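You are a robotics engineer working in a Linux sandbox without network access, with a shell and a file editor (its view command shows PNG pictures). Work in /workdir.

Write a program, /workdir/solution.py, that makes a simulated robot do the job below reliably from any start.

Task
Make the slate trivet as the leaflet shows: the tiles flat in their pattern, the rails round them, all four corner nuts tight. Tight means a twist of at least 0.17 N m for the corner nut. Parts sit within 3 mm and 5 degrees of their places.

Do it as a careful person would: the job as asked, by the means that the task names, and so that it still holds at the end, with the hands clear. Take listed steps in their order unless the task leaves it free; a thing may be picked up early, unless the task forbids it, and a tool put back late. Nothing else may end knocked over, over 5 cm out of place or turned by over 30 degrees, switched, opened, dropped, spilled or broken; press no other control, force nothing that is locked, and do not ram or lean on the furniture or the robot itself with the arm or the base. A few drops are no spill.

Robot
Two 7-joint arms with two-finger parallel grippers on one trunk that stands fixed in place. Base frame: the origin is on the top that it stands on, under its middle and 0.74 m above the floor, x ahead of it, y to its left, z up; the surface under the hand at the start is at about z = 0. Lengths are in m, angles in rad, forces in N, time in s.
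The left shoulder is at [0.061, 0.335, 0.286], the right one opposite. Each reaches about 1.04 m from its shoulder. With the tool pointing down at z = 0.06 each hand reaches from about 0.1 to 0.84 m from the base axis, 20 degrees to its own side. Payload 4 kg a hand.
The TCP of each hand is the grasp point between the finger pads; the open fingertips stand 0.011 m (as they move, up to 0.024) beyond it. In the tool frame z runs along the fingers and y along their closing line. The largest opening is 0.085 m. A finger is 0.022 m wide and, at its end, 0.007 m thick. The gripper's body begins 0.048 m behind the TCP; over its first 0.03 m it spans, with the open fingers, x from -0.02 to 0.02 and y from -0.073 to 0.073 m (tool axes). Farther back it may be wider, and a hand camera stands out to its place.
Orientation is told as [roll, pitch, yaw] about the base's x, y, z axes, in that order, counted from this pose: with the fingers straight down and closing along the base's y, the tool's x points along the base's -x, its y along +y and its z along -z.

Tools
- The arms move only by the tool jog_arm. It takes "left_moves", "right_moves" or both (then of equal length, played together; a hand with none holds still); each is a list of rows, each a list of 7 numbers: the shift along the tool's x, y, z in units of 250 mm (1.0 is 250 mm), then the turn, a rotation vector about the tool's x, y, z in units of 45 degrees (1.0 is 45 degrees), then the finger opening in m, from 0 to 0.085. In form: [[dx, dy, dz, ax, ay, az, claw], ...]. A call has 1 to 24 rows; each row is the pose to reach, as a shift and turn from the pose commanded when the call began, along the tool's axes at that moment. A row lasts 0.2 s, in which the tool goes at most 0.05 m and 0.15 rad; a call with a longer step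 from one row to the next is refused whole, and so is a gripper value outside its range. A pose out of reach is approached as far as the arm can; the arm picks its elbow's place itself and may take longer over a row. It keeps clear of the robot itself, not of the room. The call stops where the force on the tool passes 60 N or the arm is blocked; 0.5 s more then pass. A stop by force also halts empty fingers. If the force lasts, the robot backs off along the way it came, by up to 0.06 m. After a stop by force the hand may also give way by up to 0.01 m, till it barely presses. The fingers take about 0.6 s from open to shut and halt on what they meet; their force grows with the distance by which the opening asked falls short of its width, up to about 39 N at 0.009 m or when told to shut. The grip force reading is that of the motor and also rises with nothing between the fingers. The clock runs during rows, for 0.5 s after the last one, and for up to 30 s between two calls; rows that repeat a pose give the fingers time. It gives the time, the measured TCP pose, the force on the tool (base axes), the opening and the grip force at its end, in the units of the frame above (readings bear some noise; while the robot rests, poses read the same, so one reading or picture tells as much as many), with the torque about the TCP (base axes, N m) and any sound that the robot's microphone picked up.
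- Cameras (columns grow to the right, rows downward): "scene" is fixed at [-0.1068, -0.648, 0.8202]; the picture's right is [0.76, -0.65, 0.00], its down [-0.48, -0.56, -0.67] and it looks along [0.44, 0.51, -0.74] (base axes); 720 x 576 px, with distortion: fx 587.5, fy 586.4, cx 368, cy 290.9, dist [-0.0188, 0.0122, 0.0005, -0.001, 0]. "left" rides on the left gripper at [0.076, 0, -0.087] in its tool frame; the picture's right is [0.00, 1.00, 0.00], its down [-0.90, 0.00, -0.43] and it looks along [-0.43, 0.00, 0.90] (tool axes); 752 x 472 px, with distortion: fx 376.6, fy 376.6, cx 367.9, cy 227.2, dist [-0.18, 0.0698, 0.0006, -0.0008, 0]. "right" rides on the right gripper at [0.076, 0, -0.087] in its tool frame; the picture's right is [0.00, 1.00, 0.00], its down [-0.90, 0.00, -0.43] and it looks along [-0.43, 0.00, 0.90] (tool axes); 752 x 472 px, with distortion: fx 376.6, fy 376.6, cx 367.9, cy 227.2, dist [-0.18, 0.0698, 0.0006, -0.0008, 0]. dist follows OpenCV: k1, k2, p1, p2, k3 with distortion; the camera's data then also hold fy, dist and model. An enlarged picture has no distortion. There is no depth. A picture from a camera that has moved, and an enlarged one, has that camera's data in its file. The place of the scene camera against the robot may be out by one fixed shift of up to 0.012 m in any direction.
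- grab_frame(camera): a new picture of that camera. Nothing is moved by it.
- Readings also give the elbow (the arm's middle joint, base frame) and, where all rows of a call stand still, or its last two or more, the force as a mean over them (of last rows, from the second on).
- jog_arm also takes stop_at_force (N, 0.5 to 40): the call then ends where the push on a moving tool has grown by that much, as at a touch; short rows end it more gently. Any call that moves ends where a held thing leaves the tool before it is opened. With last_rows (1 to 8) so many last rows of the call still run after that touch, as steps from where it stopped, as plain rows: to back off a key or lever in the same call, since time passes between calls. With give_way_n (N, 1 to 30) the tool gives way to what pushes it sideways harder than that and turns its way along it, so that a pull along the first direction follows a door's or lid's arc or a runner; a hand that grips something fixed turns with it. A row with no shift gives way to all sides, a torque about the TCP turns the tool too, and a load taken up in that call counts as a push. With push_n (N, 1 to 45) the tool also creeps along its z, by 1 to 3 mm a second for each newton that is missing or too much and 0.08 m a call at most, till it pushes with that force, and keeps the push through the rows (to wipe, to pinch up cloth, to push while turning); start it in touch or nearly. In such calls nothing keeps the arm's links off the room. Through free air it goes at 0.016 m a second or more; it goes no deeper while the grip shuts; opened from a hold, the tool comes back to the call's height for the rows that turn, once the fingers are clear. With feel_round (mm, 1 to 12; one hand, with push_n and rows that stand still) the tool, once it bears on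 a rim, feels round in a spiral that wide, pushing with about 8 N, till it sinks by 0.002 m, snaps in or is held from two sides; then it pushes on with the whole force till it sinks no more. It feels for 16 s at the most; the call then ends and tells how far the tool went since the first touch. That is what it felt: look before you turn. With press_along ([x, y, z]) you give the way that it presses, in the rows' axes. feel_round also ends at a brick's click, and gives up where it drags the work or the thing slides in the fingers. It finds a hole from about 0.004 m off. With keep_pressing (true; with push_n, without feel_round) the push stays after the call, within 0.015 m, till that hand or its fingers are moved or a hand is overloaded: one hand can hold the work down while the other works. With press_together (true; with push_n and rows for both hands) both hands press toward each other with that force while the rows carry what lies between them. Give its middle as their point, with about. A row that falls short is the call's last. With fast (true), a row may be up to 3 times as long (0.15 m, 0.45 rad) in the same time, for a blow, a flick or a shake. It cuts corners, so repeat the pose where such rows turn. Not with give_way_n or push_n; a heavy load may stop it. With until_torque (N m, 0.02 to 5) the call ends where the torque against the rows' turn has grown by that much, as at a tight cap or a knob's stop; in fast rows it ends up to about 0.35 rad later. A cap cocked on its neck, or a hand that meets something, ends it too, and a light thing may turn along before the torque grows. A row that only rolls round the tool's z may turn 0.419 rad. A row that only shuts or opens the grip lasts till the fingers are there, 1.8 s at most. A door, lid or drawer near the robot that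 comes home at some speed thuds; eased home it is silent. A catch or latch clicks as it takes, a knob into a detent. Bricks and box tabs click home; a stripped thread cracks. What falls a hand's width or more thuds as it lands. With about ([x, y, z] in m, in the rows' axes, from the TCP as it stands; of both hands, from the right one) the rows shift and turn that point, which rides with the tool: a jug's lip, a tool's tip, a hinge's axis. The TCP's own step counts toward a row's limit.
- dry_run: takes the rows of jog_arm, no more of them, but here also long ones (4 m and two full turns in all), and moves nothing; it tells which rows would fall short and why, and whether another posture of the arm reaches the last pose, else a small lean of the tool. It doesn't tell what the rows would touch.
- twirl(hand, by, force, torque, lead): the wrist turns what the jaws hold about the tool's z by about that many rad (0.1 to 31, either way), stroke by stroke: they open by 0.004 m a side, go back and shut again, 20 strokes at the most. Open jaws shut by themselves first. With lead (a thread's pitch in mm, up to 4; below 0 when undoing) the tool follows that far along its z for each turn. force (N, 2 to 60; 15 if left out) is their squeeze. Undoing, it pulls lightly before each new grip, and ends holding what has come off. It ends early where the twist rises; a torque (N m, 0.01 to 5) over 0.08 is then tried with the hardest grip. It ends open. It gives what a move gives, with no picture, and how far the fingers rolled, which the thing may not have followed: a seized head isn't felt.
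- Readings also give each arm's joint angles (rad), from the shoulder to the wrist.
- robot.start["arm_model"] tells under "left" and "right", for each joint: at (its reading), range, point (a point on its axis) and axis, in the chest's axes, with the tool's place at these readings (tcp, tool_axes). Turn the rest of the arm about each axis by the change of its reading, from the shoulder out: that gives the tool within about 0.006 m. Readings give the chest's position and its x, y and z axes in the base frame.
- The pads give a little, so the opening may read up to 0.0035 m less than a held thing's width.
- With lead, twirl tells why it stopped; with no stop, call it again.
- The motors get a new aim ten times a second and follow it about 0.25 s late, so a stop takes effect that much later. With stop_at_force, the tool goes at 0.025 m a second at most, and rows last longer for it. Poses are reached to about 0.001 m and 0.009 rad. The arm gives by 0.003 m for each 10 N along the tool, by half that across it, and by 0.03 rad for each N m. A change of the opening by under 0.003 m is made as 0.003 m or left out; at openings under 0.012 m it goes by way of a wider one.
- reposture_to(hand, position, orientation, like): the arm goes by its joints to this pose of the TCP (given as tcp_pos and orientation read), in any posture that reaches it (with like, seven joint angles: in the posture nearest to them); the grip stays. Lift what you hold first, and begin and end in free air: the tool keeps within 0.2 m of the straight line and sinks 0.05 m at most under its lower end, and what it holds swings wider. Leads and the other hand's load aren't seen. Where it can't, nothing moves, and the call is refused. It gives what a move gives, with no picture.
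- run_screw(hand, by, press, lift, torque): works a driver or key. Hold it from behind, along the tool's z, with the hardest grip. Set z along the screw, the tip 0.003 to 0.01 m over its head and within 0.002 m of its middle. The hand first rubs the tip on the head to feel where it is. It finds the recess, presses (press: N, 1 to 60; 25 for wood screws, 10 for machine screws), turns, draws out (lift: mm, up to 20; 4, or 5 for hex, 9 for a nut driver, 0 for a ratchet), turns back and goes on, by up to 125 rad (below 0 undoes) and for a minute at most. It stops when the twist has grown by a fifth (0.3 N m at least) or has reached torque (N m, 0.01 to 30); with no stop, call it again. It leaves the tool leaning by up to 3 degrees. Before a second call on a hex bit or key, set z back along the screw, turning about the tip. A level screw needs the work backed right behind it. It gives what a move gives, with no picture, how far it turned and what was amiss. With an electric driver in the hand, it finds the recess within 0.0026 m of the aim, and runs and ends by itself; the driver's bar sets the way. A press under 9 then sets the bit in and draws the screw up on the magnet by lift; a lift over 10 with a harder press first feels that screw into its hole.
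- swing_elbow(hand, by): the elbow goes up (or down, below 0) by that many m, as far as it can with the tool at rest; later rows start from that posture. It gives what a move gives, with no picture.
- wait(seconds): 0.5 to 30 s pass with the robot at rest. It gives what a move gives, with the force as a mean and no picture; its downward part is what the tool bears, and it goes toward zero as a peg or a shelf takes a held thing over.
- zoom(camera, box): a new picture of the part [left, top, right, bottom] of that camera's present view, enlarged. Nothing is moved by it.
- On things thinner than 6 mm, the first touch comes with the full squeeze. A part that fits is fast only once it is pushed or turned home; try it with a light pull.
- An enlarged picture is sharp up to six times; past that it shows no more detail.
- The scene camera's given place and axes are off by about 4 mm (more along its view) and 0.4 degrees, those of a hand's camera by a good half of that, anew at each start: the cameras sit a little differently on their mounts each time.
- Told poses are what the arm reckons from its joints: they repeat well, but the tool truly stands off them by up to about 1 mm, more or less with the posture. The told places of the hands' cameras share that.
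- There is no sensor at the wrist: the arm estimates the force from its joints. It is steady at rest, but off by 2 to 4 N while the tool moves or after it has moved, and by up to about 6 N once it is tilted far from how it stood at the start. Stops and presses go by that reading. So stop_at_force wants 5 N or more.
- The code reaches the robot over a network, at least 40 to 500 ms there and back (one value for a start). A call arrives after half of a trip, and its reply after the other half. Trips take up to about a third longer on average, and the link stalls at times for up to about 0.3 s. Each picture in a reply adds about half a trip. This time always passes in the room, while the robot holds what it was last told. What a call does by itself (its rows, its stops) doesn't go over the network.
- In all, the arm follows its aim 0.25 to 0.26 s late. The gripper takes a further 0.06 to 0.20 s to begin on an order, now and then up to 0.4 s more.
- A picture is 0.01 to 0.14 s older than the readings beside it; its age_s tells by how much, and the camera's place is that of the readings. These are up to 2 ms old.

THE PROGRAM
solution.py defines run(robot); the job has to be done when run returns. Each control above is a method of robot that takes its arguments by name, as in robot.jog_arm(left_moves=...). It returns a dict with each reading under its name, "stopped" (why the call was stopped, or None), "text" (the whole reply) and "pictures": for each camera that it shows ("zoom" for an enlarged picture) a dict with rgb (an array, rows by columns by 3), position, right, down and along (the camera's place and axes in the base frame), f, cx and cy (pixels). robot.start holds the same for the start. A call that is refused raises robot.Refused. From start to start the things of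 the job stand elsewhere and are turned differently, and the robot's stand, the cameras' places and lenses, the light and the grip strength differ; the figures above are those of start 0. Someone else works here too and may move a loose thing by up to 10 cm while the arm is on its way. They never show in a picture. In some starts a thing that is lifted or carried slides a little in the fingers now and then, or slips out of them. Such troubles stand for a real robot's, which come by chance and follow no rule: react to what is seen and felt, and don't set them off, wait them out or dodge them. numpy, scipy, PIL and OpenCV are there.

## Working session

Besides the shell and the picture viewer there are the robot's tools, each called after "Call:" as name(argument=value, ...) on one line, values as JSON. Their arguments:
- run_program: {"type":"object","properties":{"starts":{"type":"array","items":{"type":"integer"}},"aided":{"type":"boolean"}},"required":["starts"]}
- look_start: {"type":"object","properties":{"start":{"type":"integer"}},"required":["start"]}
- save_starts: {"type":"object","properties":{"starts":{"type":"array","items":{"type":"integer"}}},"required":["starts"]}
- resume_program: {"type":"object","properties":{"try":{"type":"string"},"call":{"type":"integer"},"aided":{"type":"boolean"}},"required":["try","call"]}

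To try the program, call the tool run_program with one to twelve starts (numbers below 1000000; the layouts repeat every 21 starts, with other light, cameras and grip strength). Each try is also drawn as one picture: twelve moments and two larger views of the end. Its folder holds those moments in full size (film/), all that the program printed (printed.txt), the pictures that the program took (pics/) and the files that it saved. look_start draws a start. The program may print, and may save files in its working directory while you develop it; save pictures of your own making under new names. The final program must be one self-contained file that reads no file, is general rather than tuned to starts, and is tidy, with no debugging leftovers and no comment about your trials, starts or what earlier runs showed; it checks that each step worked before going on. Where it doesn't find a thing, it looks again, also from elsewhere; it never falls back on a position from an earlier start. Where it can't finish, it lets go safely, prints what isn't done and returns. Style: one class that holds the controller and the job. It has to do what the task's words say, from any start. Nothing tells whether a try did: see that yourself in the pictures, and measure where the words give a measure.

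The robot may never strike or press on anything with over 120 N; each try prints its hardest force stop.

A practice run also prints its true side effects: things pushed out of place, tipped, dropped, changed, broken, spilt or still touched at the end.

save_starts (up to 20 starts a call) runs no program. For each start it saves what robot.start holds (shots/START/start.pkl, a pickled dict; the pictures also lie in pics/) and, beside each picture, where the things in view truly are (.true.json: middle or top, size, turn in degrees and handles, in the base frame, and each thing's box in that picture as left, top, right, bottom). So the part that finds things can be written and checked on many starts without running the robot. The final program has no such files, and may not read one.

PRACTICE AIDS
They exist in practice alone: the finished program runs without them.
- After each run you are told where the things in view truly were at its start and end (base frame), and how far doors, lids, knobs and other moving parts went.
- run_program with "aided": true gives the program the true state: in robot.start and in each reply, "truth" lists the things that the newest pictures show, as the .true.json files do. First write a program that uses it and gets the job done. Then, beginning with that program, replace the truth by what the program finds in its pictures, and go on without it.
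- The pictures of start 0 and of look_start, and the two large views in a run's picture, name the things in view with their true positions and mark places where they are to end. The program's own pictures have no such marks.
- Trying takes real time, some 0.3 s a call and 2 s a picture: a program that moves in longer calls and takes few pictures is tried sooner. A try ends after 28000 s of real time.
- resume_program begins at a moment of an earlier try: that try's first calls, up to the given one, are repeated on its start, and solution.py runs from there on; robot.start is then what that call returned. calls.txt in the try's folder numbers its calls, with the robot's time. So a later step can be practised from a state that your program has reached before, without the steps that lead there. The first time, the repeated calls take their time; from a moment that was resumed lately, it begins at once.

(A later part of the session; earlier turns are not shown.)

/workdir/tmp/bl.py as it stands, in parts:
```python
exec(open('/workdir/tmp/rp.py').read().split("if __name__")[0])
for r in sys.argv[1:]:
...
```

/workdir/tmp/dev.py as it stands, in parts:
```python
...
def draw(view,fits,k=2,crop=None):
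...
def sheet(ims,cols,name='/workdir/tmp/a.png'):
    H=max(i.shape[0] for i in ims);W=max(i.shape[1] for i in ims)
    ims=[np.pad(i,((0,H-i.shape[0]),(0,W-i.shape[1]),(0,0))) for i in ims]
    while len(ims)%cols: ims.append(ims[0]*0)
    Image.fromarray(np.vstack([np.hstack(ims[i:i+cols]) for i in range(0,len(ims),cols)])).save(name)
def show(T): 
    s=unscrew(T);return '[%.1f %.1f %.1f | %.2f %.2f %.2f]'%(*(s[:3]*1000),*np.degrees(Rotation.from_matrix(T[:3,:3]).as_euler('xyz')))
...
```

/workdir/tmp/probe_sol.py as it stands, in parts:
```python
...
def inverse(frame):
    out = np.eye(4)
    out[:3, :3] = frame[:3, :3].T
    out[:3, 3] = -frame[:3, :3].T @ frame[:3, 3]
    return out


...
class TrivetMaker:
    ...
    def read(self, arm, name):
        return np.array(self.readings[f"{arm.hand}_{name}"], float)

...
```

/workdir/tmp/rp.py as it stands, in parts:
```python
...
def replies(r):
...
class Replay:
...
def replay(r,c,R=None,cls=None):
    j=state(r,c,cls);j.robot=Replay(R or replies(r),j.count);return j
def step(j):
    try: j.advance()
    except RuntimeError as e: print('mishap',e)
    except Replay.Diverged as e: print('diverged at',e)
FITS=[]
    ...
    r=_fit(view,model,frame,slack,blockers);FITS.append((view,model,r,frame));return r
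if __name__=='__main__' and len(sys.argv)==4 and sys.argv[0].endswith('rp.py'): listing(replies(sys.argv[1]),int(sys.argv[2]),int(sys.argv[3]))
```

```bash
cd /workdir; grep "laid" runs/021_start15/printed.txt | tail -9; python tmp/rp.py 21_15 396 432 | cut -c1-220;  python tmp/rp.py 21_7 46 80 | cut -c1-220
```

```text
  535.5 s  [289] black tile laid, 0.1 mm and 0.1 degrees off
  576.5 s  [314] black tile laid, 1.1 mm and 0.3 degrees off
  612.4 s  [334] grey tile laid, 1.1 mm and 0.1 degrees off
  669.6 s  [369] grey tile laid, 0.5 mm and 0.0 degrees off
  696.4 s  [388] short rail laid, 1.2 mm and 0.3 degrees off
  708.9 s  [399] black tile laid, 0.5 mm and 0.3 degrees off
  726.5 s  [413] short rail laid, 0.4 mm and 0.0 degrees off
  742.1 s  [425] nut laid, 0.3 mm and 0.0 degrees off
  960.6 s  [473] nut laid, 2.4 mm and 0.0 degrees off
396 706.7 jog_ r 1  [534.3 -52.1 56.2 | 0.00 -0.11 -104.91] op 0.0140 gf 0 F [-1.9 -3.5  4.2] Tz 0.18  
397 707.7 jog_ r 1  [534.7 -50.9 56.0 | 0.00 -0.11 -104.91] op 0.0140 gf 0 F [-1.7 -3.4  4.3] Tz 0.15  
398 708.9 jog_ r 2  [524.9 -84.1 94.6 | 0.11 0.17 -104.91] op 0.0140 gf 0 F [ 0.   0.1 -0.4] Tz 0.19  
399 708.9 grab r 0  [524.9 -84.1 94.6 | 0.11 0.17 -104.91] op 0.0140 gf 0 F [ 0.   0.1 -0.4] Tz 0.19  ['447_right.png']
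400 710.9 jog_ r 3  [443.0 -108.1 140.3 | 0.40 0.00 -90.30] op 0.0852 gf 0 F [ 0.1 -0.6  1.4] Tz -0.03  
401 710.9 grab r 0  [443.0 -108.1 140.3 | 0.40 0.00 -90.30] op 0.0852 gf 0 F [ 0.1 -0.6  1.4] Tz -0.03  ['449_right.png']
402 713.8 jog_ r 6  [266.7 -42.3 101.2 | 0.11 -0.06 -86.52] op 0.0560 gf 0 F [-1.5 -0.8  1.1] Tz 0.09  
403 713.8 grab r 0  [266.7 -42.3 101.2 | 0.11 -0.06 -86.52] op 0.0560 gf 0 F [-1.5 -0.8  1.1] Tz 0.09  ['451_right.png']
404 715.6 jog_ r 2  [266.0 -41.5 53.9 | -0.11 -0.11 -86.00] op 0.0420 gf 0 F [ 0.  -2.2  0.4] Tz 0.15  
405 717.5 jog_ r 5 {'stop_at_force': 8} [266.3 -41.6 31.6 | -0.11 -0.23 -86.00] op 0.0420 gf 0 F [-1.4 -0.9  0.1] Tz 0.13  
406 718.9 jog_ r 1  [266.3 -41.6 31.7 | 0.00 -0.23 -86.00] op 0.0260 gf 25 F [-1.3 -1.2  0.1] Tz 0.12  
407 720.5 jog_ r 4  [318.9 -76.3 94.8 | 0.00 0.00 -89.90] op 0.0260 gf 25 F [-1.3 -0.9  1.4] Tz 0.21  
408 720.5 grab r 0  [318.9 -76.3 94.8 | 0.00 0.00 -89.90] op 0.0260 gf 25 F [-1.3 -0.9  1.4] Tz 0.21  ['456_right.png']
409 722.1 jog_ r 1  [319.6 -74.7 87.7 | 0.00 -2.98 -90.41] op 0.0260 gf 25 F [-0.3 -1.   0.9] Tz 0.05  
410 724.1 jog_ r 6 {'stop_at_force': 8} [319.3 -74.6 59.4 | 0.11 -3.09 -90.36] op 0.0260 gf 24 F [-0.4 -0.4  2.2] Tz 0.15  
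411 725.3 jog_ r 1  [319.3 -74.6 59.7 | 0.11 -3.09 -90.36] op 0.0332 gf 0 F [-0.4 -0.4  2.6] Tz 0.14  
412 726.5 jog_ r 2  [319.7 -74.7 129.9 | 0.23 -3.04 -90.41] op 0.0332 gf 0 F [0.6 0.  1.1] Tz -0.05  
413 726.5 grab r 0  [319.7 -74.7 129.9 | 0.23 -3.04 -90.41] op 0.0332 gf 0 F [0.6 0.  1.1] Tz -0.05  ['462_right.png']
414 729.3 jog_ r 7  [147.2 73.6 96.2 | 0.00 0.00 -107.83] op 0.0540 gf 0 F [-0.2 -0.5  1.3] Tz 0.16  
415 729.3 grab r 0  [147.2 73.6 96.2 | 0.00 0.00 -107.83] op 0.0540 gf 0 F [-0.2 -0.5  1.3] Tz 0.16  ['464_right.png']
416 731.1 jog_ r 2  [146.3 74.3 48.1 | -0.23 0.00 -107.72] op 0.0400 gf 0 F [-1.2 -0.2  1.2] Tz 0.26  
417 732.9 jog_ r 5 {'stop_at_force': 8} [146.1 74.8 26.4 | -0.23 0.11 -107.72] op 0.0400 gf 0 F [ 0.5 -0.1  1.1] Tz 0.22  
418 734.3 jog_ r 1  [146.1 74.7 26.2 | -0.23 0.11 -108.17] op 0.0248 gf 25 F [ 0.1 -0.3  1.1] Tz 0.19  
419 736.5 jog_ r 7  [319.0 -3.6 89.7 | -0.11 -0.23 -144.27] op 0.0248 gf 24 F [-0.3 -0.3 -1.2] Tz 0.00  
420 736.5 grab r 0  [319.0 -3.6 89.7 | -0.11 -0.23 -144.27] op 0.0248 gf 24 F [-0.3 -0.3 -1.2] Tz 0.00  ['469_right.png']
421 738.0 jog_ r 1  [319.3 -3.8 79.0 | 0.00 -0.11 -144.21] op 0.0248 gf 25 F [-0.7  0.1  0.3] Tz 0.16  
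422 739.7 jog_ r 3 {'stop_at_force': 6} [319.8 -4.2 67.9 | 0.00 -0.11 -144.21] op 0.0248 gf 25 F [-1.5 -0.4  0.8] Tz 0.47 stopped in row 3 (right hand): the force on the tool changed by as much as was asked; the commande
423 740.9 jog_ r 1  [319.8 -4.2 67.9 | 0.00 -0.11 -144.21] op 0.0316 gf 0 F [-1.7 -0.3  0.4] Tz 0.48  
424 742.1 jog_ r 2  [319.3 -4.4 138.1 | 0.00 0.00 -144.21] op 0.0320 gf 0 F [-0.8  0.   0.5] Tz 0.11  
425 742.1 grab r 0  [319.3 -4.4 138.1 | 0.00 0.00 -144.21] op 0.0320 gf 0 F [-0.8  0.   0.5] Tz 0.11  ['474_right.png']
426 746.7 jog_ r 16  [319.4 -4.0 102.9 | 0.11 -0.23 -24.98] op 0.0348 gf 0 F [-0.1 -0.7  1.3] Tz 0.27  
427 746.7 grab r 0  [319.4 -4.0 102.9 | 0.11 -0.23 -24.98] op 0.0348 gf 0 F [-0.1 -0.7  1.3] Tz 0.27  ['476_right.png']
428 748.2 jog_ r 1  [317.8 -3.4 83.2 | 0.00 -0.17 -25.21] op 0.0348 gf 0 F [-0.6  0.   1.3] Tz 0.25  
429 749.4 jog_ r 2  [319.5 -3.9 83.7 | 0.00 -0.29 -25.32] op 0.0348 gf 0 F [ 0.5 -0.6 -0.1] Tz 0.11  
430 750.6 jog_ r 2  [319.5 -3.8 82.7 | 0.00 -0.17 -25.32] op 0.0348 gf 0 F [0.4 0.1 0.2] Tz 0.11  
431 751.9 jog_ r 2  [319.9 -3.4 84.2 | -0.17 0.00 -25.21] op 0.0348 gf 0 F [-0.1  0.2  0.4] Tz 0.15  
432 753.0 jog_ r 2  [319.6 -3.4 83.5 | -0.29 0.00 -25.61] op 0.0348 gf 0 F [-0.3 -1.1  1.1] Tz 0.06  
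46 137.8 jog_ r 12  [249.2 -385.7 100.7 | 0.00 -14.38 133.79] op 0.0564 gf 0 F [-0.5  1.3  2.3] Tz 0.04  
47 137.8 grab r 0  [249.2 -385.7 100.7 | 0.00 -14.38 133.79] op 0.0564 gf 0 F [-0.5  1.3  2.3] Tz 0.04  ['063_right.png']
48 140.2 jog_ r 2  [244.2 -377.9 52.5 | 0.11 -14.27 133.90] op 0.0424 gf 0 F [-0.5 -0.1  1.4] Tz 0.18  
49 142.0 jog_ r 5 {'stop_at_force': 8} [244.0 -377.8 29.9 | 0.11 -14.27 133.90] op 0.0420 gf 0 F [-1.5 -0.4  2.7] Tz 0.13  
50 143.4 jog_ r 1  [244.2 -377.8 30.2 | 0.00 -14.27 133.90] op 0.0260 gf 37 F [-1.4 -0.9  3.9] Tz 0.18  
51 146.2 jog_ r 10  [427.0 -211.7 93.8 | 0.00 -14.50 134.53] op 0.0260 gf 37 F [ 0.2 -2.2 -2.5] Tz 0.07  
52 146.2 grab r 0  [427.0 -211.7 93.8 | 0.00 -14.50 134.53] op 0.0260 gf 37 F [ 0.2 -2.2 -2.5] Tz 0.07  ['069_right.png']
53 147.7 jog_ r 1  [424.7 -211.3 84.4 | -0.11 -14.78 134.47] op 0.0260 gf 37 F [-0.6 -1.1 -1.3] Tz 0.07  
54 148.9 jog_ r 2  [424.8 -211.4 84.3 | 0.40 -14.61 134.59] op 0.0260 gf 37 F [-0.9  0.   0.8] Tz 0.04  
55 150.3 jog_ r 7 {'stop_at_force': 8} [425.8 -210.7 79.0 | 0.40 -14.61 134.59] op 0.0260 gf 37 F [-1.3  0.2  2.5] Tz 0.17 stopped in row 3 (right hand): the force on the tool changed by as much as was asked; the command
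56 151.3 jog_ r 1  [424.9 -211.5 84.2 | 0.40 -14.61 134.59] op 0.0260 gf 37 F [-0.7  0.   0.9] Tz -0.02  
57 152.6 wait r 0 {'seconds': 0.5} [425.0 -211.5 83.9 | 0.40 -14.61 134.59] op 0.0260 gf 37 F [-0.7  0.1  0.9] Tz -0.03  
58 154.5 repo l 0  [357.8 369.9 209.3 | 0.06 0.40 -49.79] op 0.0852 gf 0 F [ 0.5 -2.  -0.2] Tz 0.07  
59 155.5 jog_ r 1  [424.8 -211.6 92.5 | 0.40 -14.61 134.59] op 0.0260 gf 37 F [-0.6 -0.7  0.4] Tz -0.04  
60 156.4 jog_ r 1  [424.9 -211.8 94.5 | -0.11 -14.61 134.70] op 0.0260 gf 36 F [ 0.2 -0.1  0.1] Tz 0.05  
61 156.4 grab r 0  [424.9 -211.8 94.5 | -0.11 -14.61 134.70] op 0.0260 gf 36 F [ 0.2 -0.1  0.1] Tz 0.05  ['079_right.png']
62 157.9 jog_ r 1  [424.8 -209.9 84.5 | 0.11 -15.13 134.59] op 0.0260 gf 36 F [-0.7 -0.1  0.6] Tz 0.08  
63 159.1 jog_ r 2  [425.1 -210.2 84.8 | 0.00 -15.01 135.16] op 0.0260 gf 37 F [ 0.  -0.5 -0.8] Tz 0.09  
64 160.3 jog_ r 2  [425.0 -210.3 85.4 | 0.11 -15.41 134.99] op 0.0260 gf 37 F [ 0.  -0.4 -0.3] Tz 0.18  
65 161.5 jog_ r 2  [425.0 -210.2 85.2 | 0.11 -15.30 134.99] op 0.0260 gf 37 F [0.6 0.  0. ] Tz 0.09  
66 163.0 jog_ r 7 {'stop_at_force': 8} [424.7 -209.6 78.9 | 0.00 -15.07 134.99] op 0.0260 gf 37 F [-2.1  1.2  3.8] Tz 0.07 stopped in row 3 (right hand): the force on the tool changed by as much as was asked; the command
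67 164.0 jog_ r 1  [424.1 -210.0 84.3 | 0.00 -15.01 134.99] op 0.0260 gf 37 F [-0.7 -1.   0.2] Tz -0.02  
68 165.3 wait r 0 {'seconds': 0.5} [424.2 -210.0 84.2 | 0.00 -15.01 134.99] op 0.0260 gf 37 F [-0.8 -1.1  0.2] Tz -0.01  
69 166.3 jog_ r 1  [424.9 -210.9 93.5 | 0.00 -15.01 134.99] op 0.0260 gf 36 F [-1.5 -2.3 -0.8] Tz -0.13  
70 167.3 jog_ r 1  [424.9 -210.2 94.6 | 0.00 -15.01 134.99] op 0.0260 gf 37 F [-0.4 -1.3 -1. ] Tz -0.05  
71 167.3 grab r 0  [424.9 -210.2 94.6 | 0.00 -15.01 134.99] op 0.0260 gf 37 F [-0.4 -1.3 -1. ] Tz -0.05  ['090_right.png']
72 168.9 jog_ r 1  [419.4 -206.1 84.6 | 0.52 -14.78 134.87] op 0.0260 gf 37 F [-0.5  0.6  1.3] Tz 0.05  
73 170.1 jog_ r 2  [419.6 -205.3 84.0 | 0.52 -14.78 134.87] op 0.0260 gf 37 F [ 0.3 -0.7  1. ] Tz 0.03  
74 171.3 jog_ r 2  [419.9 -205.5 84.4 | 0.17 -15.30 135.22] op 0.0260 gf 37 F [ 1.1 -1.1  0.9] Tz 0.14  
75 172.5 jog_ r 2  [420.0 -205.5 84.3 | 0.29 -15.13 135.22] op 0.0260 gf 37 F [ 0.2  0.  -0.6] Tz 0.11  
76 173.8 jog_ r 2  [418.8 -205.2 84.3 | 0.40 -15.01 135.28] op 0.0260 gf 37 F [-1.5  0.4  1.4] Tz 0.02  
77 175.1 jog_ r 2  [419.8 -205.7 83.8 | 0.29 -14.78 135.33] op 0.0260 gf 37 F [ 0.4 -1.   0.9] Tz 0.07  
78 177.3 jog_ r 7 {'stop_at_force': 8} [419.4 -205.3 52.6 | 0.29 -14.78 134.99] op 0.0260 gf 37 F [-0.7 -1.4  1.3] Tz 0.01  
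79 178.9 jog_ r 1  [419.5 -205.2 52.5 | 0.29 -14.78 135.10] op 0.0328 gf 0 F [-1.1 -1.7  1.7] Tz 0.09  
80 180.2 jog_ r 2  [419.7 -205.7 122.6 | 0.17 -14.73 135.10] op 0.0328 gf 0 F [-1.3 -0.4  0.9] Tz -0.03  
```

```bash
cd /workdir; cat > tmp/i4.py <<'E'
# i4.py RUN:call ...  replays the step that holds the grab call and draws the fits made in that picture
exec(open('/workdir/tmp/rp.py').read().split("if __name__")[0])
ims=[]
for a in sys.argv[1:]:
    r,c=a.split(':');c=int(c);R=replies(r);j=replay(r,c-1,R);FITS.clear()
    class Tag(Replay):
        def __getattr__(s,k):
            f=Replay.__getattr__(s,k)
            def g(**a):
                if s.count==c: marks.append(len(FITS))
                if s.count==c-1: marks.append(len(FITS))
                return f(**a)
            return g
    marks=[];j.robot=Tag(R,j.count,False);step(j);marks.append(len(FITS))
    fs=FITS[marks[0]:marks[1]];print(a)
    best={}
    for f in fs:
        print('   %d e share %.2f whole %.2f n %d'%(len(f[1].edges),f[2].share,f[2].whole,f[2].seen),'moved',show(inverse(f[3])@f[2].frame),'at',show(f[2].frame))
        if id(f[1]) not in best or f[2].share>best[id(f[1])].share+.08: best[id(f[1])]=f[2]
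    v=fs[0][0];v.rgb=255*(v.rgb/255)**.7
    ims.append(draw(v,list(best.values()),int(os.environ.get('K',1))))
sheet(ims,int(os.environ.get('C',2)))
E
K=2 C=1 python tmp/i4.py 21_7:52 21_7:71
```

```text
mishap the long rail stopped 27 mm above its place
21_7:52
   208 e share 0.82 whole 0.68 n 44 moved [1.1 -1.3 0.1 | 0.00 0.34 -0.15] at [428.7 -211.5 93.4 | -179.96 14.15 -45.31]
   208 e share 0.91 whole 0.71 n 47 moved [2.1 -1.4 -0.3 | 0.03 0.30 -0.14] at [429.4 -212.2 93.6 | -179.94 14.19 -45.32]
   208 e share 0.89 whole 0.71 n 46 moved [0.0 -0.0 -0.0 | 0.00 0.00 0.02] at [429.5 -212.2 93.6 | -179.94 14.19 -45.34]
   208 e share 0.91 whole 0.71 n 46 moved [2.1 -1.4 -0.3 | 0.03 0.30 -0.15] at [429.4 -212.2 93.6 | -179.93 14.19 -45.31]
   208 e share 0.91 whole 0.71 n 46 moved [0.0 -0.0 -0.0 | 0.00 0.01 0.02] at [429.4 -212.2 93.6 | -179.94 14.19 -45.34]
   306 e share 0.95 whole 0.53 n 110 moved [-0.0 -0.2 -0.1 | 0.15 -0.13 0.07] at [448.9 -115.8 19.9 | 0.15 -0.13 134.84]
21_7:71
   208 e share 0.84 whole 0.66 n 43 moved [2.4 -0.3 -1.0 | 0.01 0.26 0.08] at [426.9 -211.8 94.9 | 179.98 14.75 -45.10]
   208 e share 0.86 whole 0.66 n 43 moved [2.5 -0.3 -1.1 | -0.00 0.30 0.13] at [427.0 -211.8 95.0 | 179.96 14.72 -45.14]
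   208 e share 0.86 whole 0.66 n 43 moved [0.0 -0.0 -0.0 | -0.00 -0.00 0.01] at [427.1 -211.9 95.1 | 179.96 14.72 -45.15]
   208 e share 0.83 whole 0.68 n 42 moved [-2.9 -0.3 0.7 | -0.01 0.77 0.08] at [423.0 -207.9 94.7 | 179.97 14.24 -45.10]
   208 e share 0.81 whole 0.69 n 42 moved [1.8 -0.0 -0.6 | -0.00 -0.13 0.01] at [424.3 -209.2 94.8 | 179.96 14.38 -45.11]
   208 e share 0.95 whole 0.60 n 40 moved [6.7 -0.3 -2.5 | 0.01 -0.06 0.14] at [430.2 -215.0 95.2 | 179.97 15.07 -45.16]
   208 e share 0.95 whole 0.57 n 38 moved [0.3 -0.0 -0.2 | -0.00 -0.00 0.02] at [430.4 -215.2 95.3 | 179.96 15.08 -45.18]
   306 e share 0.98 whole 0.55 n 115 moved [0.3 -0.1 -0.2 | 0.20 -0.14 0.03] at [448.9 -115.6 19.8 | 0.20 -0.14 134.87]
```

View /workdir/tmp/a.png

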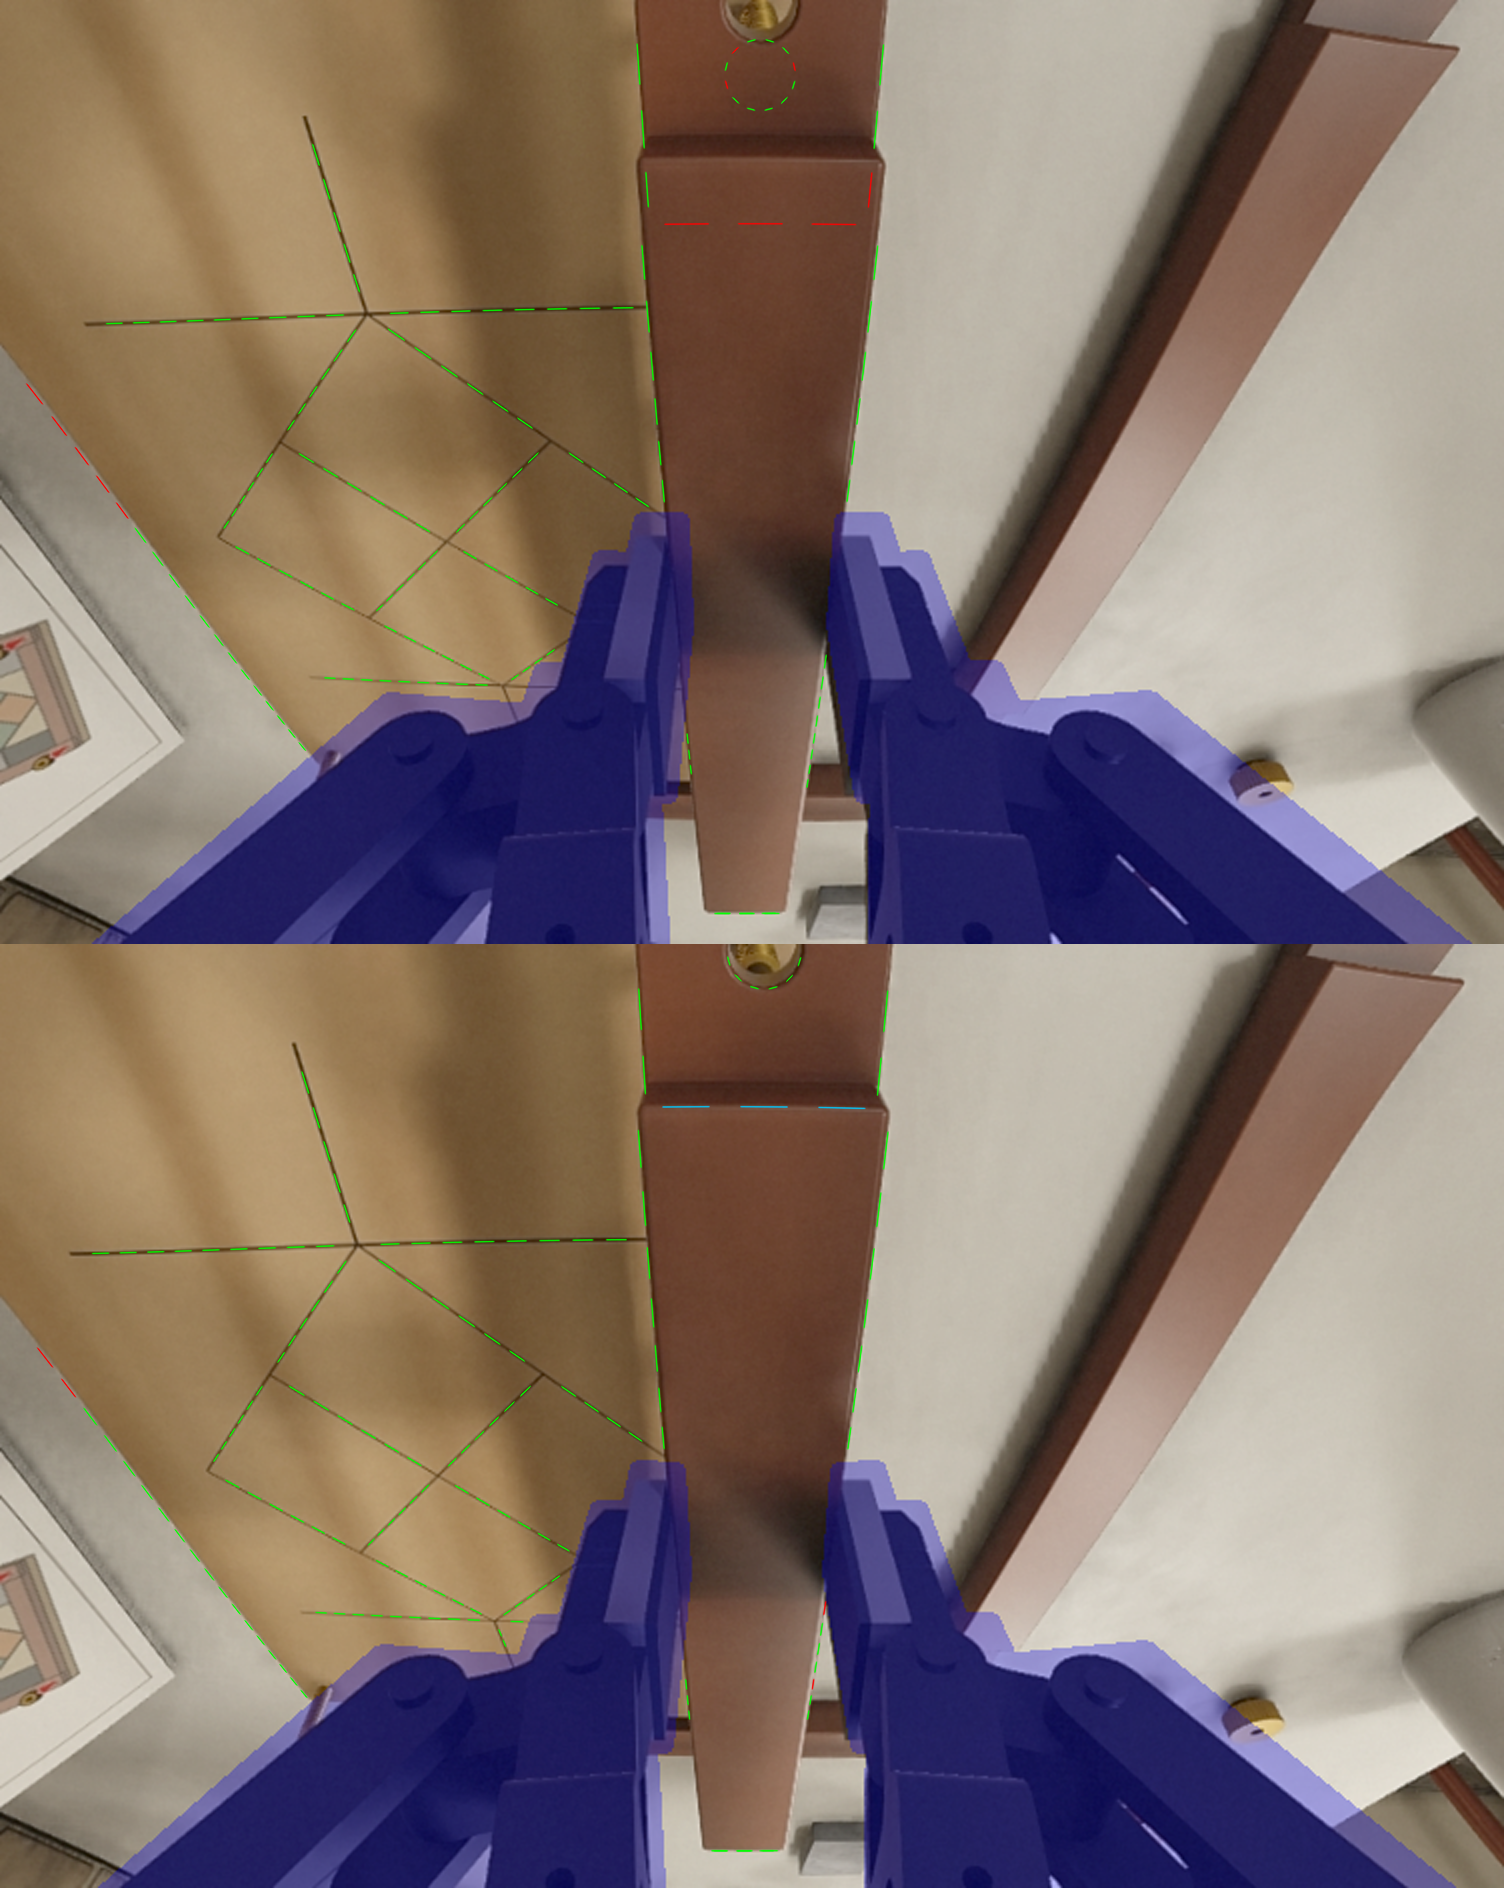

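```bash
cd /workdir; K=1 C=2 python tmp/i4.py 21_15:403 21_15:408 21_15:413 21_15:420 21_15:473 21_15:479
```

```text
21_15:403
   160 e share 0.99 whole 1.00 n 84 moved [4.9 0.2 -0.2 | -0.00 0.00 0.38] at [267.4 -51.9 -0.2 | -0.00 0.00 94.13]
   160 e share 0.99 whole 1.00 n 84 moved [0.0 -0.0 -0.1 | 0.00 -0.00 0.00] at [267.4 -51.9 -0.1 | 0.00 -0.00 94.13]
21_15:408
   160 e share 0.81 whole 0.86 n 72 moved [-0.5 -0.1 1.7 | -0.00 0.77 -0.36] at [318.8 -76.8 93.1 | 180.00 -0.77 90.47]
   160 e share 1.00 whole 0.86 n 72 moved [-1.0 -0.2 2.9 | 0.01 2.87 -0.22] at [318.7 -77.3 91.9 | -179.99 -2.87 90.32]
   160 e share 1.00 whole 0.86 n 72 moved [-0.0 0.0 0.0 | 0.00 -0.01 -0.01] at [318.7 -77.3 91.9 | -179.99 -2.86 90.33]
   1762 e share 0.77 whole 0.48 n 241 moved [0.4 0.4 -0.5 | -0.12 0.05 -0.11] at [444.2 -86.7 19.5 | -0.12 0.05 -0.16]
21_15:413
   1762 e share 0.79 whole 0.68 n 344 moved [-0.2 -0.3 -0.7 | -0.05 -0.11 0.04] at [444.0 -87.0 19.3 | -0.05 -0.11 -0.11]
   160 e share 0.96 whole 0.65 n 55 moved [-0.3 -0.2 0.2 | 0.00 -0.00 -0.02] at [318.8 -86.4 19.3 | 0.11 -0.05 -90.13]
21_15:420
   60 e share 1.00 whole 0.81 n 29 moved [-0.2 -0.8 -0.3 | 0.01 0.00 -0.00] at [318.4 -3.1 90.0 | -179.87 0.22 35.73]
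   1922 e share 0.95 whole 0.43 n 222 moved [-0.0 0.4 -0.3 | -0.12 -0.13 0.11] at [443.9 -86.6 19.7 | -0.12 -0.13 -0.00]
21_15:473
   1982 e share 0.59 whole 0.27 n 157 moved [-1.5 -0.2 -0.4 | 0.00 0.08 0.01] at [442.6 -87.3 19.6 | 0.00 0.08 -0.63]
   1982 e share 0.57 whole 0.26 n 155 moved [-1.7 -0.3 -0.0 | -0.00 -0.00 0.00] at [442.4 -87.5 20.0 | -0.00 -0.00 -0.64]
   1982 e share 0.59 whole 0.27 n 157 moved [0.2 0.1 -0.4 | 0.00 0.08 0.01] at [442.6 -87.4 19.6 | 0.00 0.08 -0.64]
   60 e share 0.94 whole 1.00 n 36 moved [2.4 0.2 0.1 | 0.00 0.00 -0.00] at [570.9 -5.5 41.5 | 0.00 0.08 -0.63]
mishap the nut isn't on its stud
21_15:479
   2042 e share 0.87 whole 0.37 n 215 moved [-0.1 -0.3 -0.9 | -0.17 -0.06 0.02] at [442.5 -87.7 19.1 | -0.17 -0.06 -0.61]
   60 e share 0.42 whole 1.00 n 36 moved [0.3 -0.3 5.7 | 0.00 0.00 -0.00] at [568.6 -6.3 40.7 | -0.17 -0.06 -0.61]
   60 e share 0.36 whole 1.00 n 36 moved [0.1 -0.1 0.9 | 0.00 0.00 0.00] at [568.4 -6.1 38.8 | -0.17 -0.06 -0.61]
   60 e share 0.44 whole 1.00 n 36 moved [0.2 -0.1 0.3 | 0.00 -0.00 0.00] at [568.5 -6.1 41.3 | -0.17 -0.06 -0.61]
```

View /workdir/tmp/a.png

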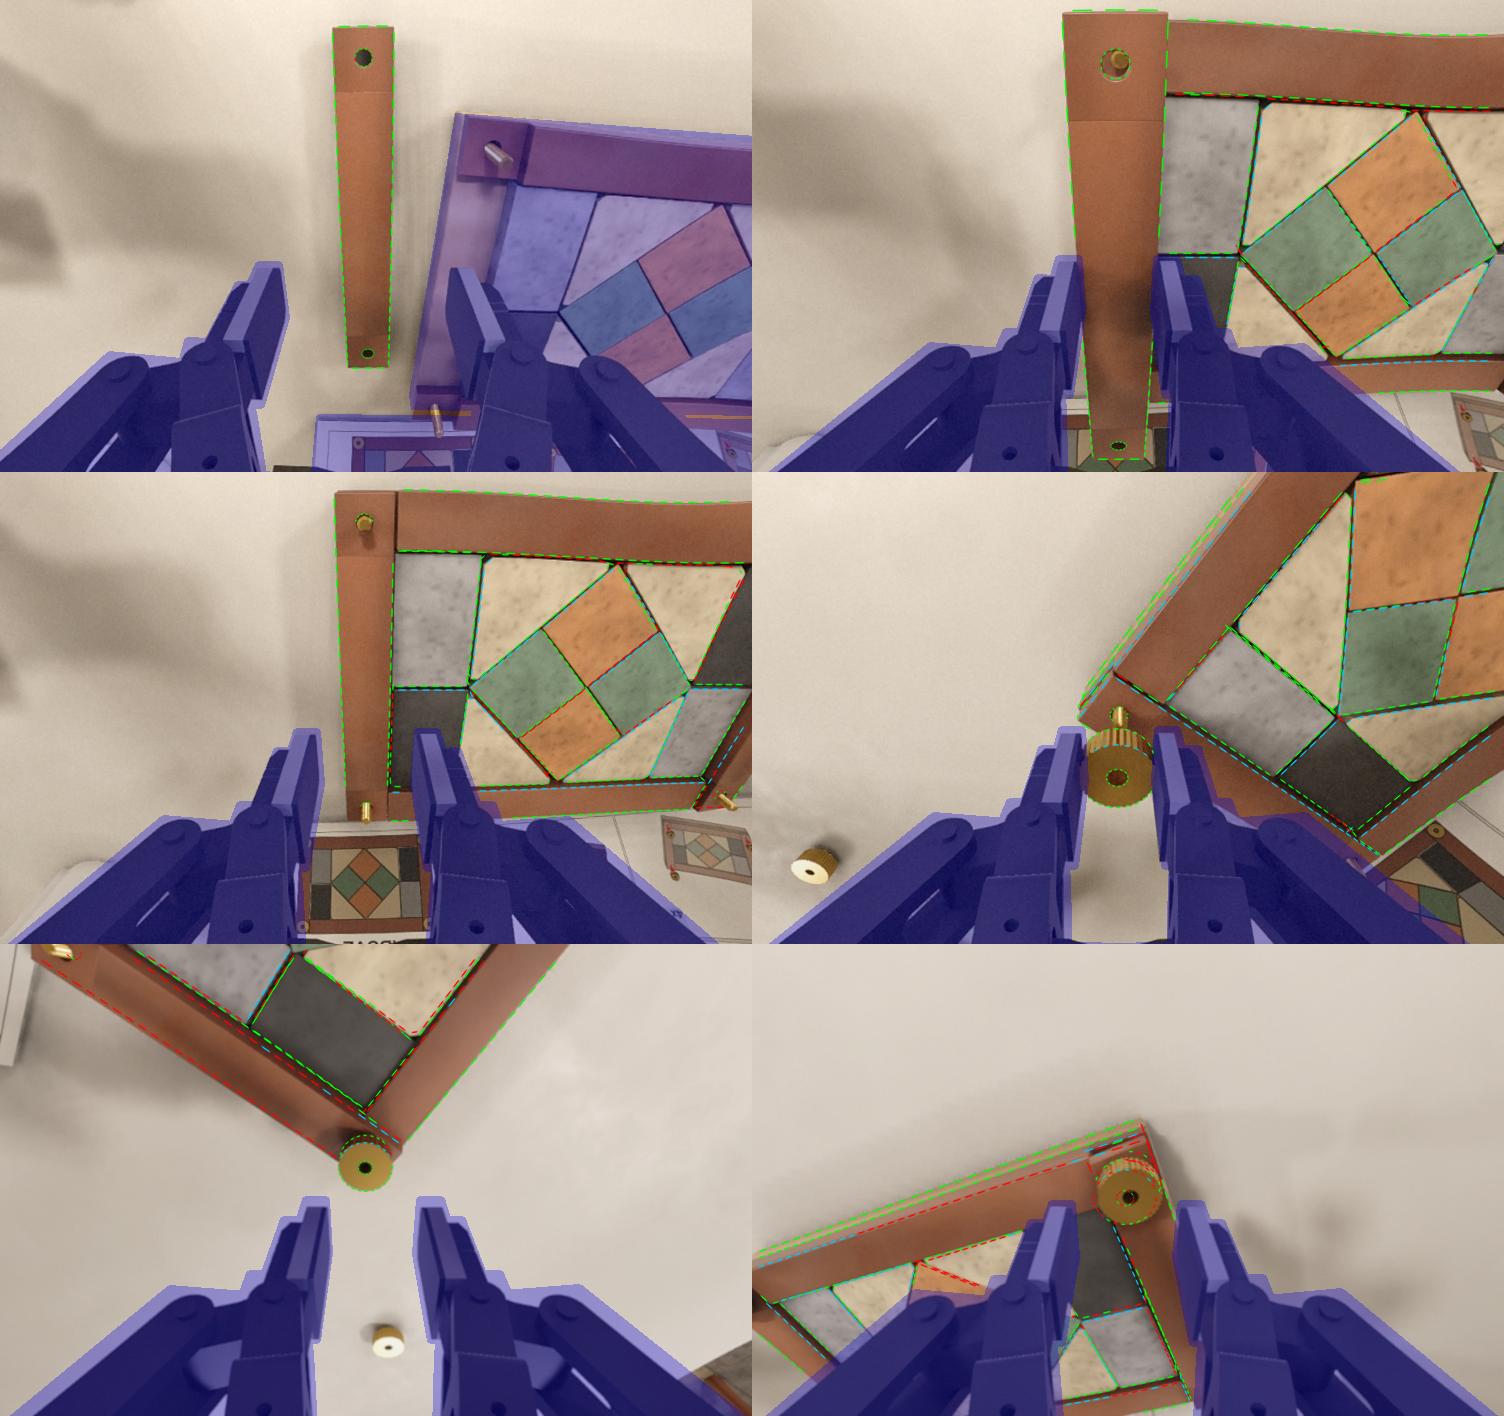

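```bash
cd /workdir; python tmp/rp.py 21_15 369 395 | cut -c1-200; K=1 C=2 python tmp/i4.py 21_15:371 21_15:382 21_15:388 21_15:390 21_15:399 21_15:401 | grep -v "^   [23][0-9] e"
```

```text
369 669.6 grab r 0  [318.5 -51.9 103.1 | 0.17 0.11 179.68] op 0.0300 gf 0 F [-0.3 -0.2 -0.5] Tz 0.07  ['416_right.png']
370 673.0 jog_ r 10  [438.8 -106.2 140.0 | 0.17 0.23 -105.83] op 0.0852 gf 0 F [-1.3  0.4  0.3] Tz 0.14  
371 673.0 grab r 0  [438.8 -106.2 140.0 | 0.17 0.23 -105.83] op 0.0852 gf 0 F [-1.3  0.4  0.3] Tz 0.14  ['418_right.png']
372 675.7 jog_ r 6  [637.0 -41.3 101.9 | -0.52 0.23 -90.30] op 0.0564 gf 0 F [-0.8 -0.6  0.9] Tz 0.05  
373 675.7 grab r 0  [637.0 -41.3 101.9 | -0.52 0.23 -90.30] op 0.0564 gf 0 F [-0.8 -0.6  0.9] Tz 0.05  ['420_right.png']
374 677.6 jog_ r 2  [638.0 -42.4 54.4 | 0.23 -0.11 -90.41] op 0.0424 gf 0 F [-0.1 -1.4 -0.5] Tz 0.08  
375 679.4 jog_ r 5 {'stop_at_force': 8} [638.0 -42.5 31.3 | 0.11 -0.23 -90.41] op 0.0424 gf 0 F [-0.9  0.   1. ] Tz 0.25  
376 681.3 jog_ r 1  [637.9 -42.7 32.3 | 0.23 -0.11 -90.41] op 0.0260 gf 25 F [-0.6  0.3  1.2] Tz 0.19  
377 683.7 jog_ r 4  [568.8 -76.9 94.1 | 0.11 -0.11 -89.90] op 0.0260 gf 25 F [ 0.7 -1.3  0.8] Tz 0.12  
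378 683.7 grab r 0  [568.8 -76.9 94.1 | 0.11 -0.11 -89.90] op 0.0260 gf 25 F [ 0.7 -1.3  0.8] Tz 0.12  ['425_right.png']
379 686.0 jog_ r 1  [568.5 -77.3 85.3 | 0.11 -0.11 -89.90] op 0.0260 gf 25 F [-1.  -0.9 -0.3] Tz 0.13  
380 687.2 jog_ r 2  [568.7 -77.5 85.6 | 0.23 0.00 -89.90] op 0.0260 gf 24 F [-1.8 -1.6  0.9] Tz 0.18  
381 688.4 jog_ r 2  [568.9 -77.5 86.6 | 0.11 -0.11 -90.13] op 0.0260 gf 24 F [-0.2 -0.4  1.5] Tz 0.17  
382 689.6 jog_ r 2  [568.4 -77.5 86.2 | 0.00 -0.11 -90.41] op 0.0260 gf 25 F [-0.1  0.   1.1] Tz 0.23  
383 690.8 jog_ r 2  [568.4 -77.9 86.2 | 0.00 0.00 -89.90] op 0.0260 gf 25 F [-1.2  0.   0.1] Tz 0.28  
384 692.0 jog_ r 2  [568.2 -77.3 85.9 | 0.23 -0.40 -90.01] op 0.0260 gf 25 F [-1.2 -0.7  0.8] Tz 0.15  
385 694.0 jog_ r 6 {'stop_at_force': 8} [568.9 -77.3 58.9 | 0.17 0.11 -90.01] op 0.0260 gf 24 F [1.  0.3 2.4] Tz -0.04  
386 695.2 jog_ r 1  [567.8 -77.7 58.0 | -0.17 -0.23 -90.07] op 0.0328 gf 0 F [0.3 0.7 0.1] Tz 0.18  
387 696.4 jog_ r 2  [568.1 -77.6 127.6 | -0.17 -0.23 -90.07] op 0.0332 gf 0 F [-2.  -0.5 -0.2] Tz 0.16  
388 696.4 grab r 0  [568.1 -77.6 127.6 | -0.17 -0.23 -90.07] op 0.0332 gf 0 F [-2.  -0.5 -0.2] Tz 0.16  ['436_right.png']
389 698.8 jog_ r 4  [443.0 -108.3 140.1 | 0.17 0.00 -90.13] op 0.0852 gf 0 F [ 0.6 -1.5  0.6] Tz 0.16  
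390 698.8 grab r 0  [443.0 -108.3 140.1 | 0.17 0.00 -90.13] op 0.0852 gf 0 F [ 0.6 -1.5  0.6] Tz 0.16  ['438_right.png']
391 701.0 jog_ r 3  [524.5 -86.8 95.1 | -0.11 0.11 -105.02] op 0.0140 gf 0 F [-1.1 -0.8  1.4] Tz 0.09  
392 701.0 grab r 0  [524.5 -86.8 95.1 | -0.11 0.11 -105.02] op 0.0140 gf 0 F [-1.1 -0.8  1.4] Tz 0.09  ['440_right.png']
393 702.8 jog_ r 2  [533.2 -53.5 63.6 | 0.00 -0.11 -104.91] op 0.0140 gf 0 F [-0.1 -1.3  1.6] Tz 0.15  
394 704.5 jog_ r 3 {'stop_at_force': 6} [533.7 -53.7 56.2 | 0.00 0.00 -104.91] op 0.0140 gf 0 F [-1.  -1.6  1.2] Tz 0.23 stopped in row 3 (right hand): the force on the tool changed by as much as was 
395 705.7 jog_ r 2  [534.2 -52.7 56.2 | 0.00 -0.11 -104.91] op 0.0144 gf 0 F [-1.9 -2.7  4.3] Tz 0.17  
21_15:371
   1602 e share 0.88 whole 0.80 n 428 moved [-0.2 -0.2 -1.0 | -0.18 -0.06 -0.01] at [443.9 -87.2 19.0 | -0.18 -0.06 -0.05]
21_15:382Traceback (most recent call last):
  File "/workdir/tmp/i4.py", line 20, in <module>
    v=fs[0][0];v.rgb=255*(v.rgb/255)**.7
      ~~^^^
IndexError: list index out of range
```

View /workdir/tmp/a.png

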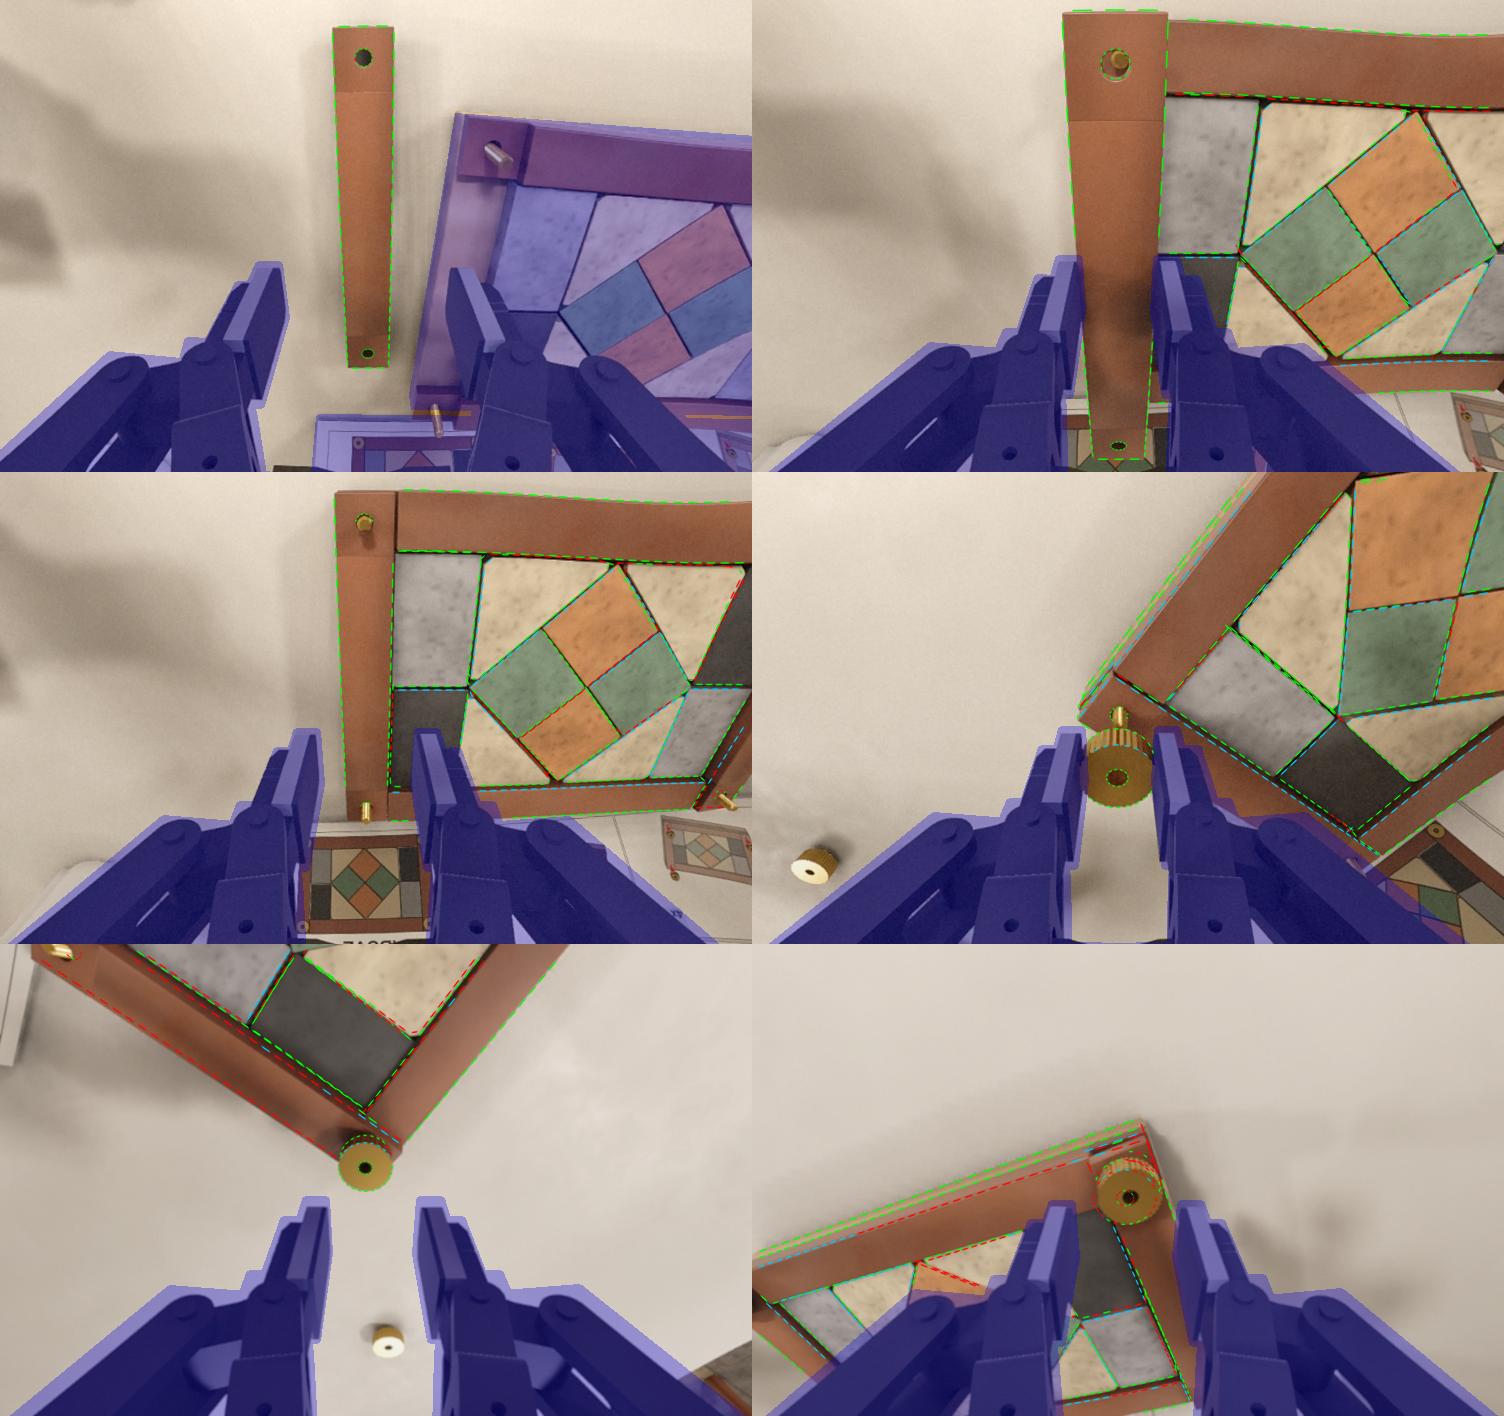

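```bash
cd /workdir; K=1 C=2 python tmp/i4.py 21_15:371 21_15:378 21_15:388 21_15:390 21_15:399 21_15:401 | grep -v "^   [234][0-9] e"
```

```text
21_15:371
   1602 e share 0.88 whole 0.80 n 428 moved [-0.2 -0.2 -1.0 | -0.18 -0.06 -0.01] at [443.9 -87.2 19.0 | -0.18 -0.06 -0.05]
21_15:378
   160 e share 1.00 whole 0.80 n 67 moved [-0.1 0.0 1.5 | -0.00 0.21 -0.18] at [568.8 -77.0 92.6 | 179.88 -0.09 90.28]
   1602 e share 0.87 whole 0.44 n 203 moved [-0.3 -0.6 -0.8 | -0.01 -0.08 0.09] at [443.6 -87.8 19.2 | -0.01 -0.08 0.04]
21_15:388
   1602 e share 0.89 whole 0.66 n 324 moved [-0.2 0.2 -0.7 | -0.06 -0.06 -0.07] at [443.3 -87.6 19.3 | -0.06 -0.06 -0.03]
   160 e share 0.90 whole 0.85 n 71 moved [0.4 -1.1 0.1 | 0.00 -0.00 -0.28] at [569.4 -87.3 19.5 | -0.06 0.06 89.69]
  698.8 s  the black tile needs a closer look
21_15:390
   1762 e share 0.82 whole 0.86 n 442 moved [0.4 0.5 -0.8 | -0.06 -0.13 -0.01] at [443.7 -87.1 19.2 | -0.06 -0.13 -0.03]
21_15:399
   1690 e share 0.81 whole 0.58 n 298 moved [-0.1 0.1 -0.6 | 0.01 -0.15 0.02] at [443.6 -87.5 19.4 | 0.01 -0.15 -0.00]
   72 e share 1.00 whole 0.53 n 18 moved [-0.1 0.5 -0.0 | -0.00 0.00 0.03] at [534.0 -51.0 19.6 | 0.01 -0.15 -0.29]
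21_15:401
   1762 e share 0.78 whole 0.86 n 451 moved [0.3 0.4 -0.7 | -0.04 -0.10 -0.05] at [443.8 -87.1 19.3 | -0.04 -0.10 -0.05]
```

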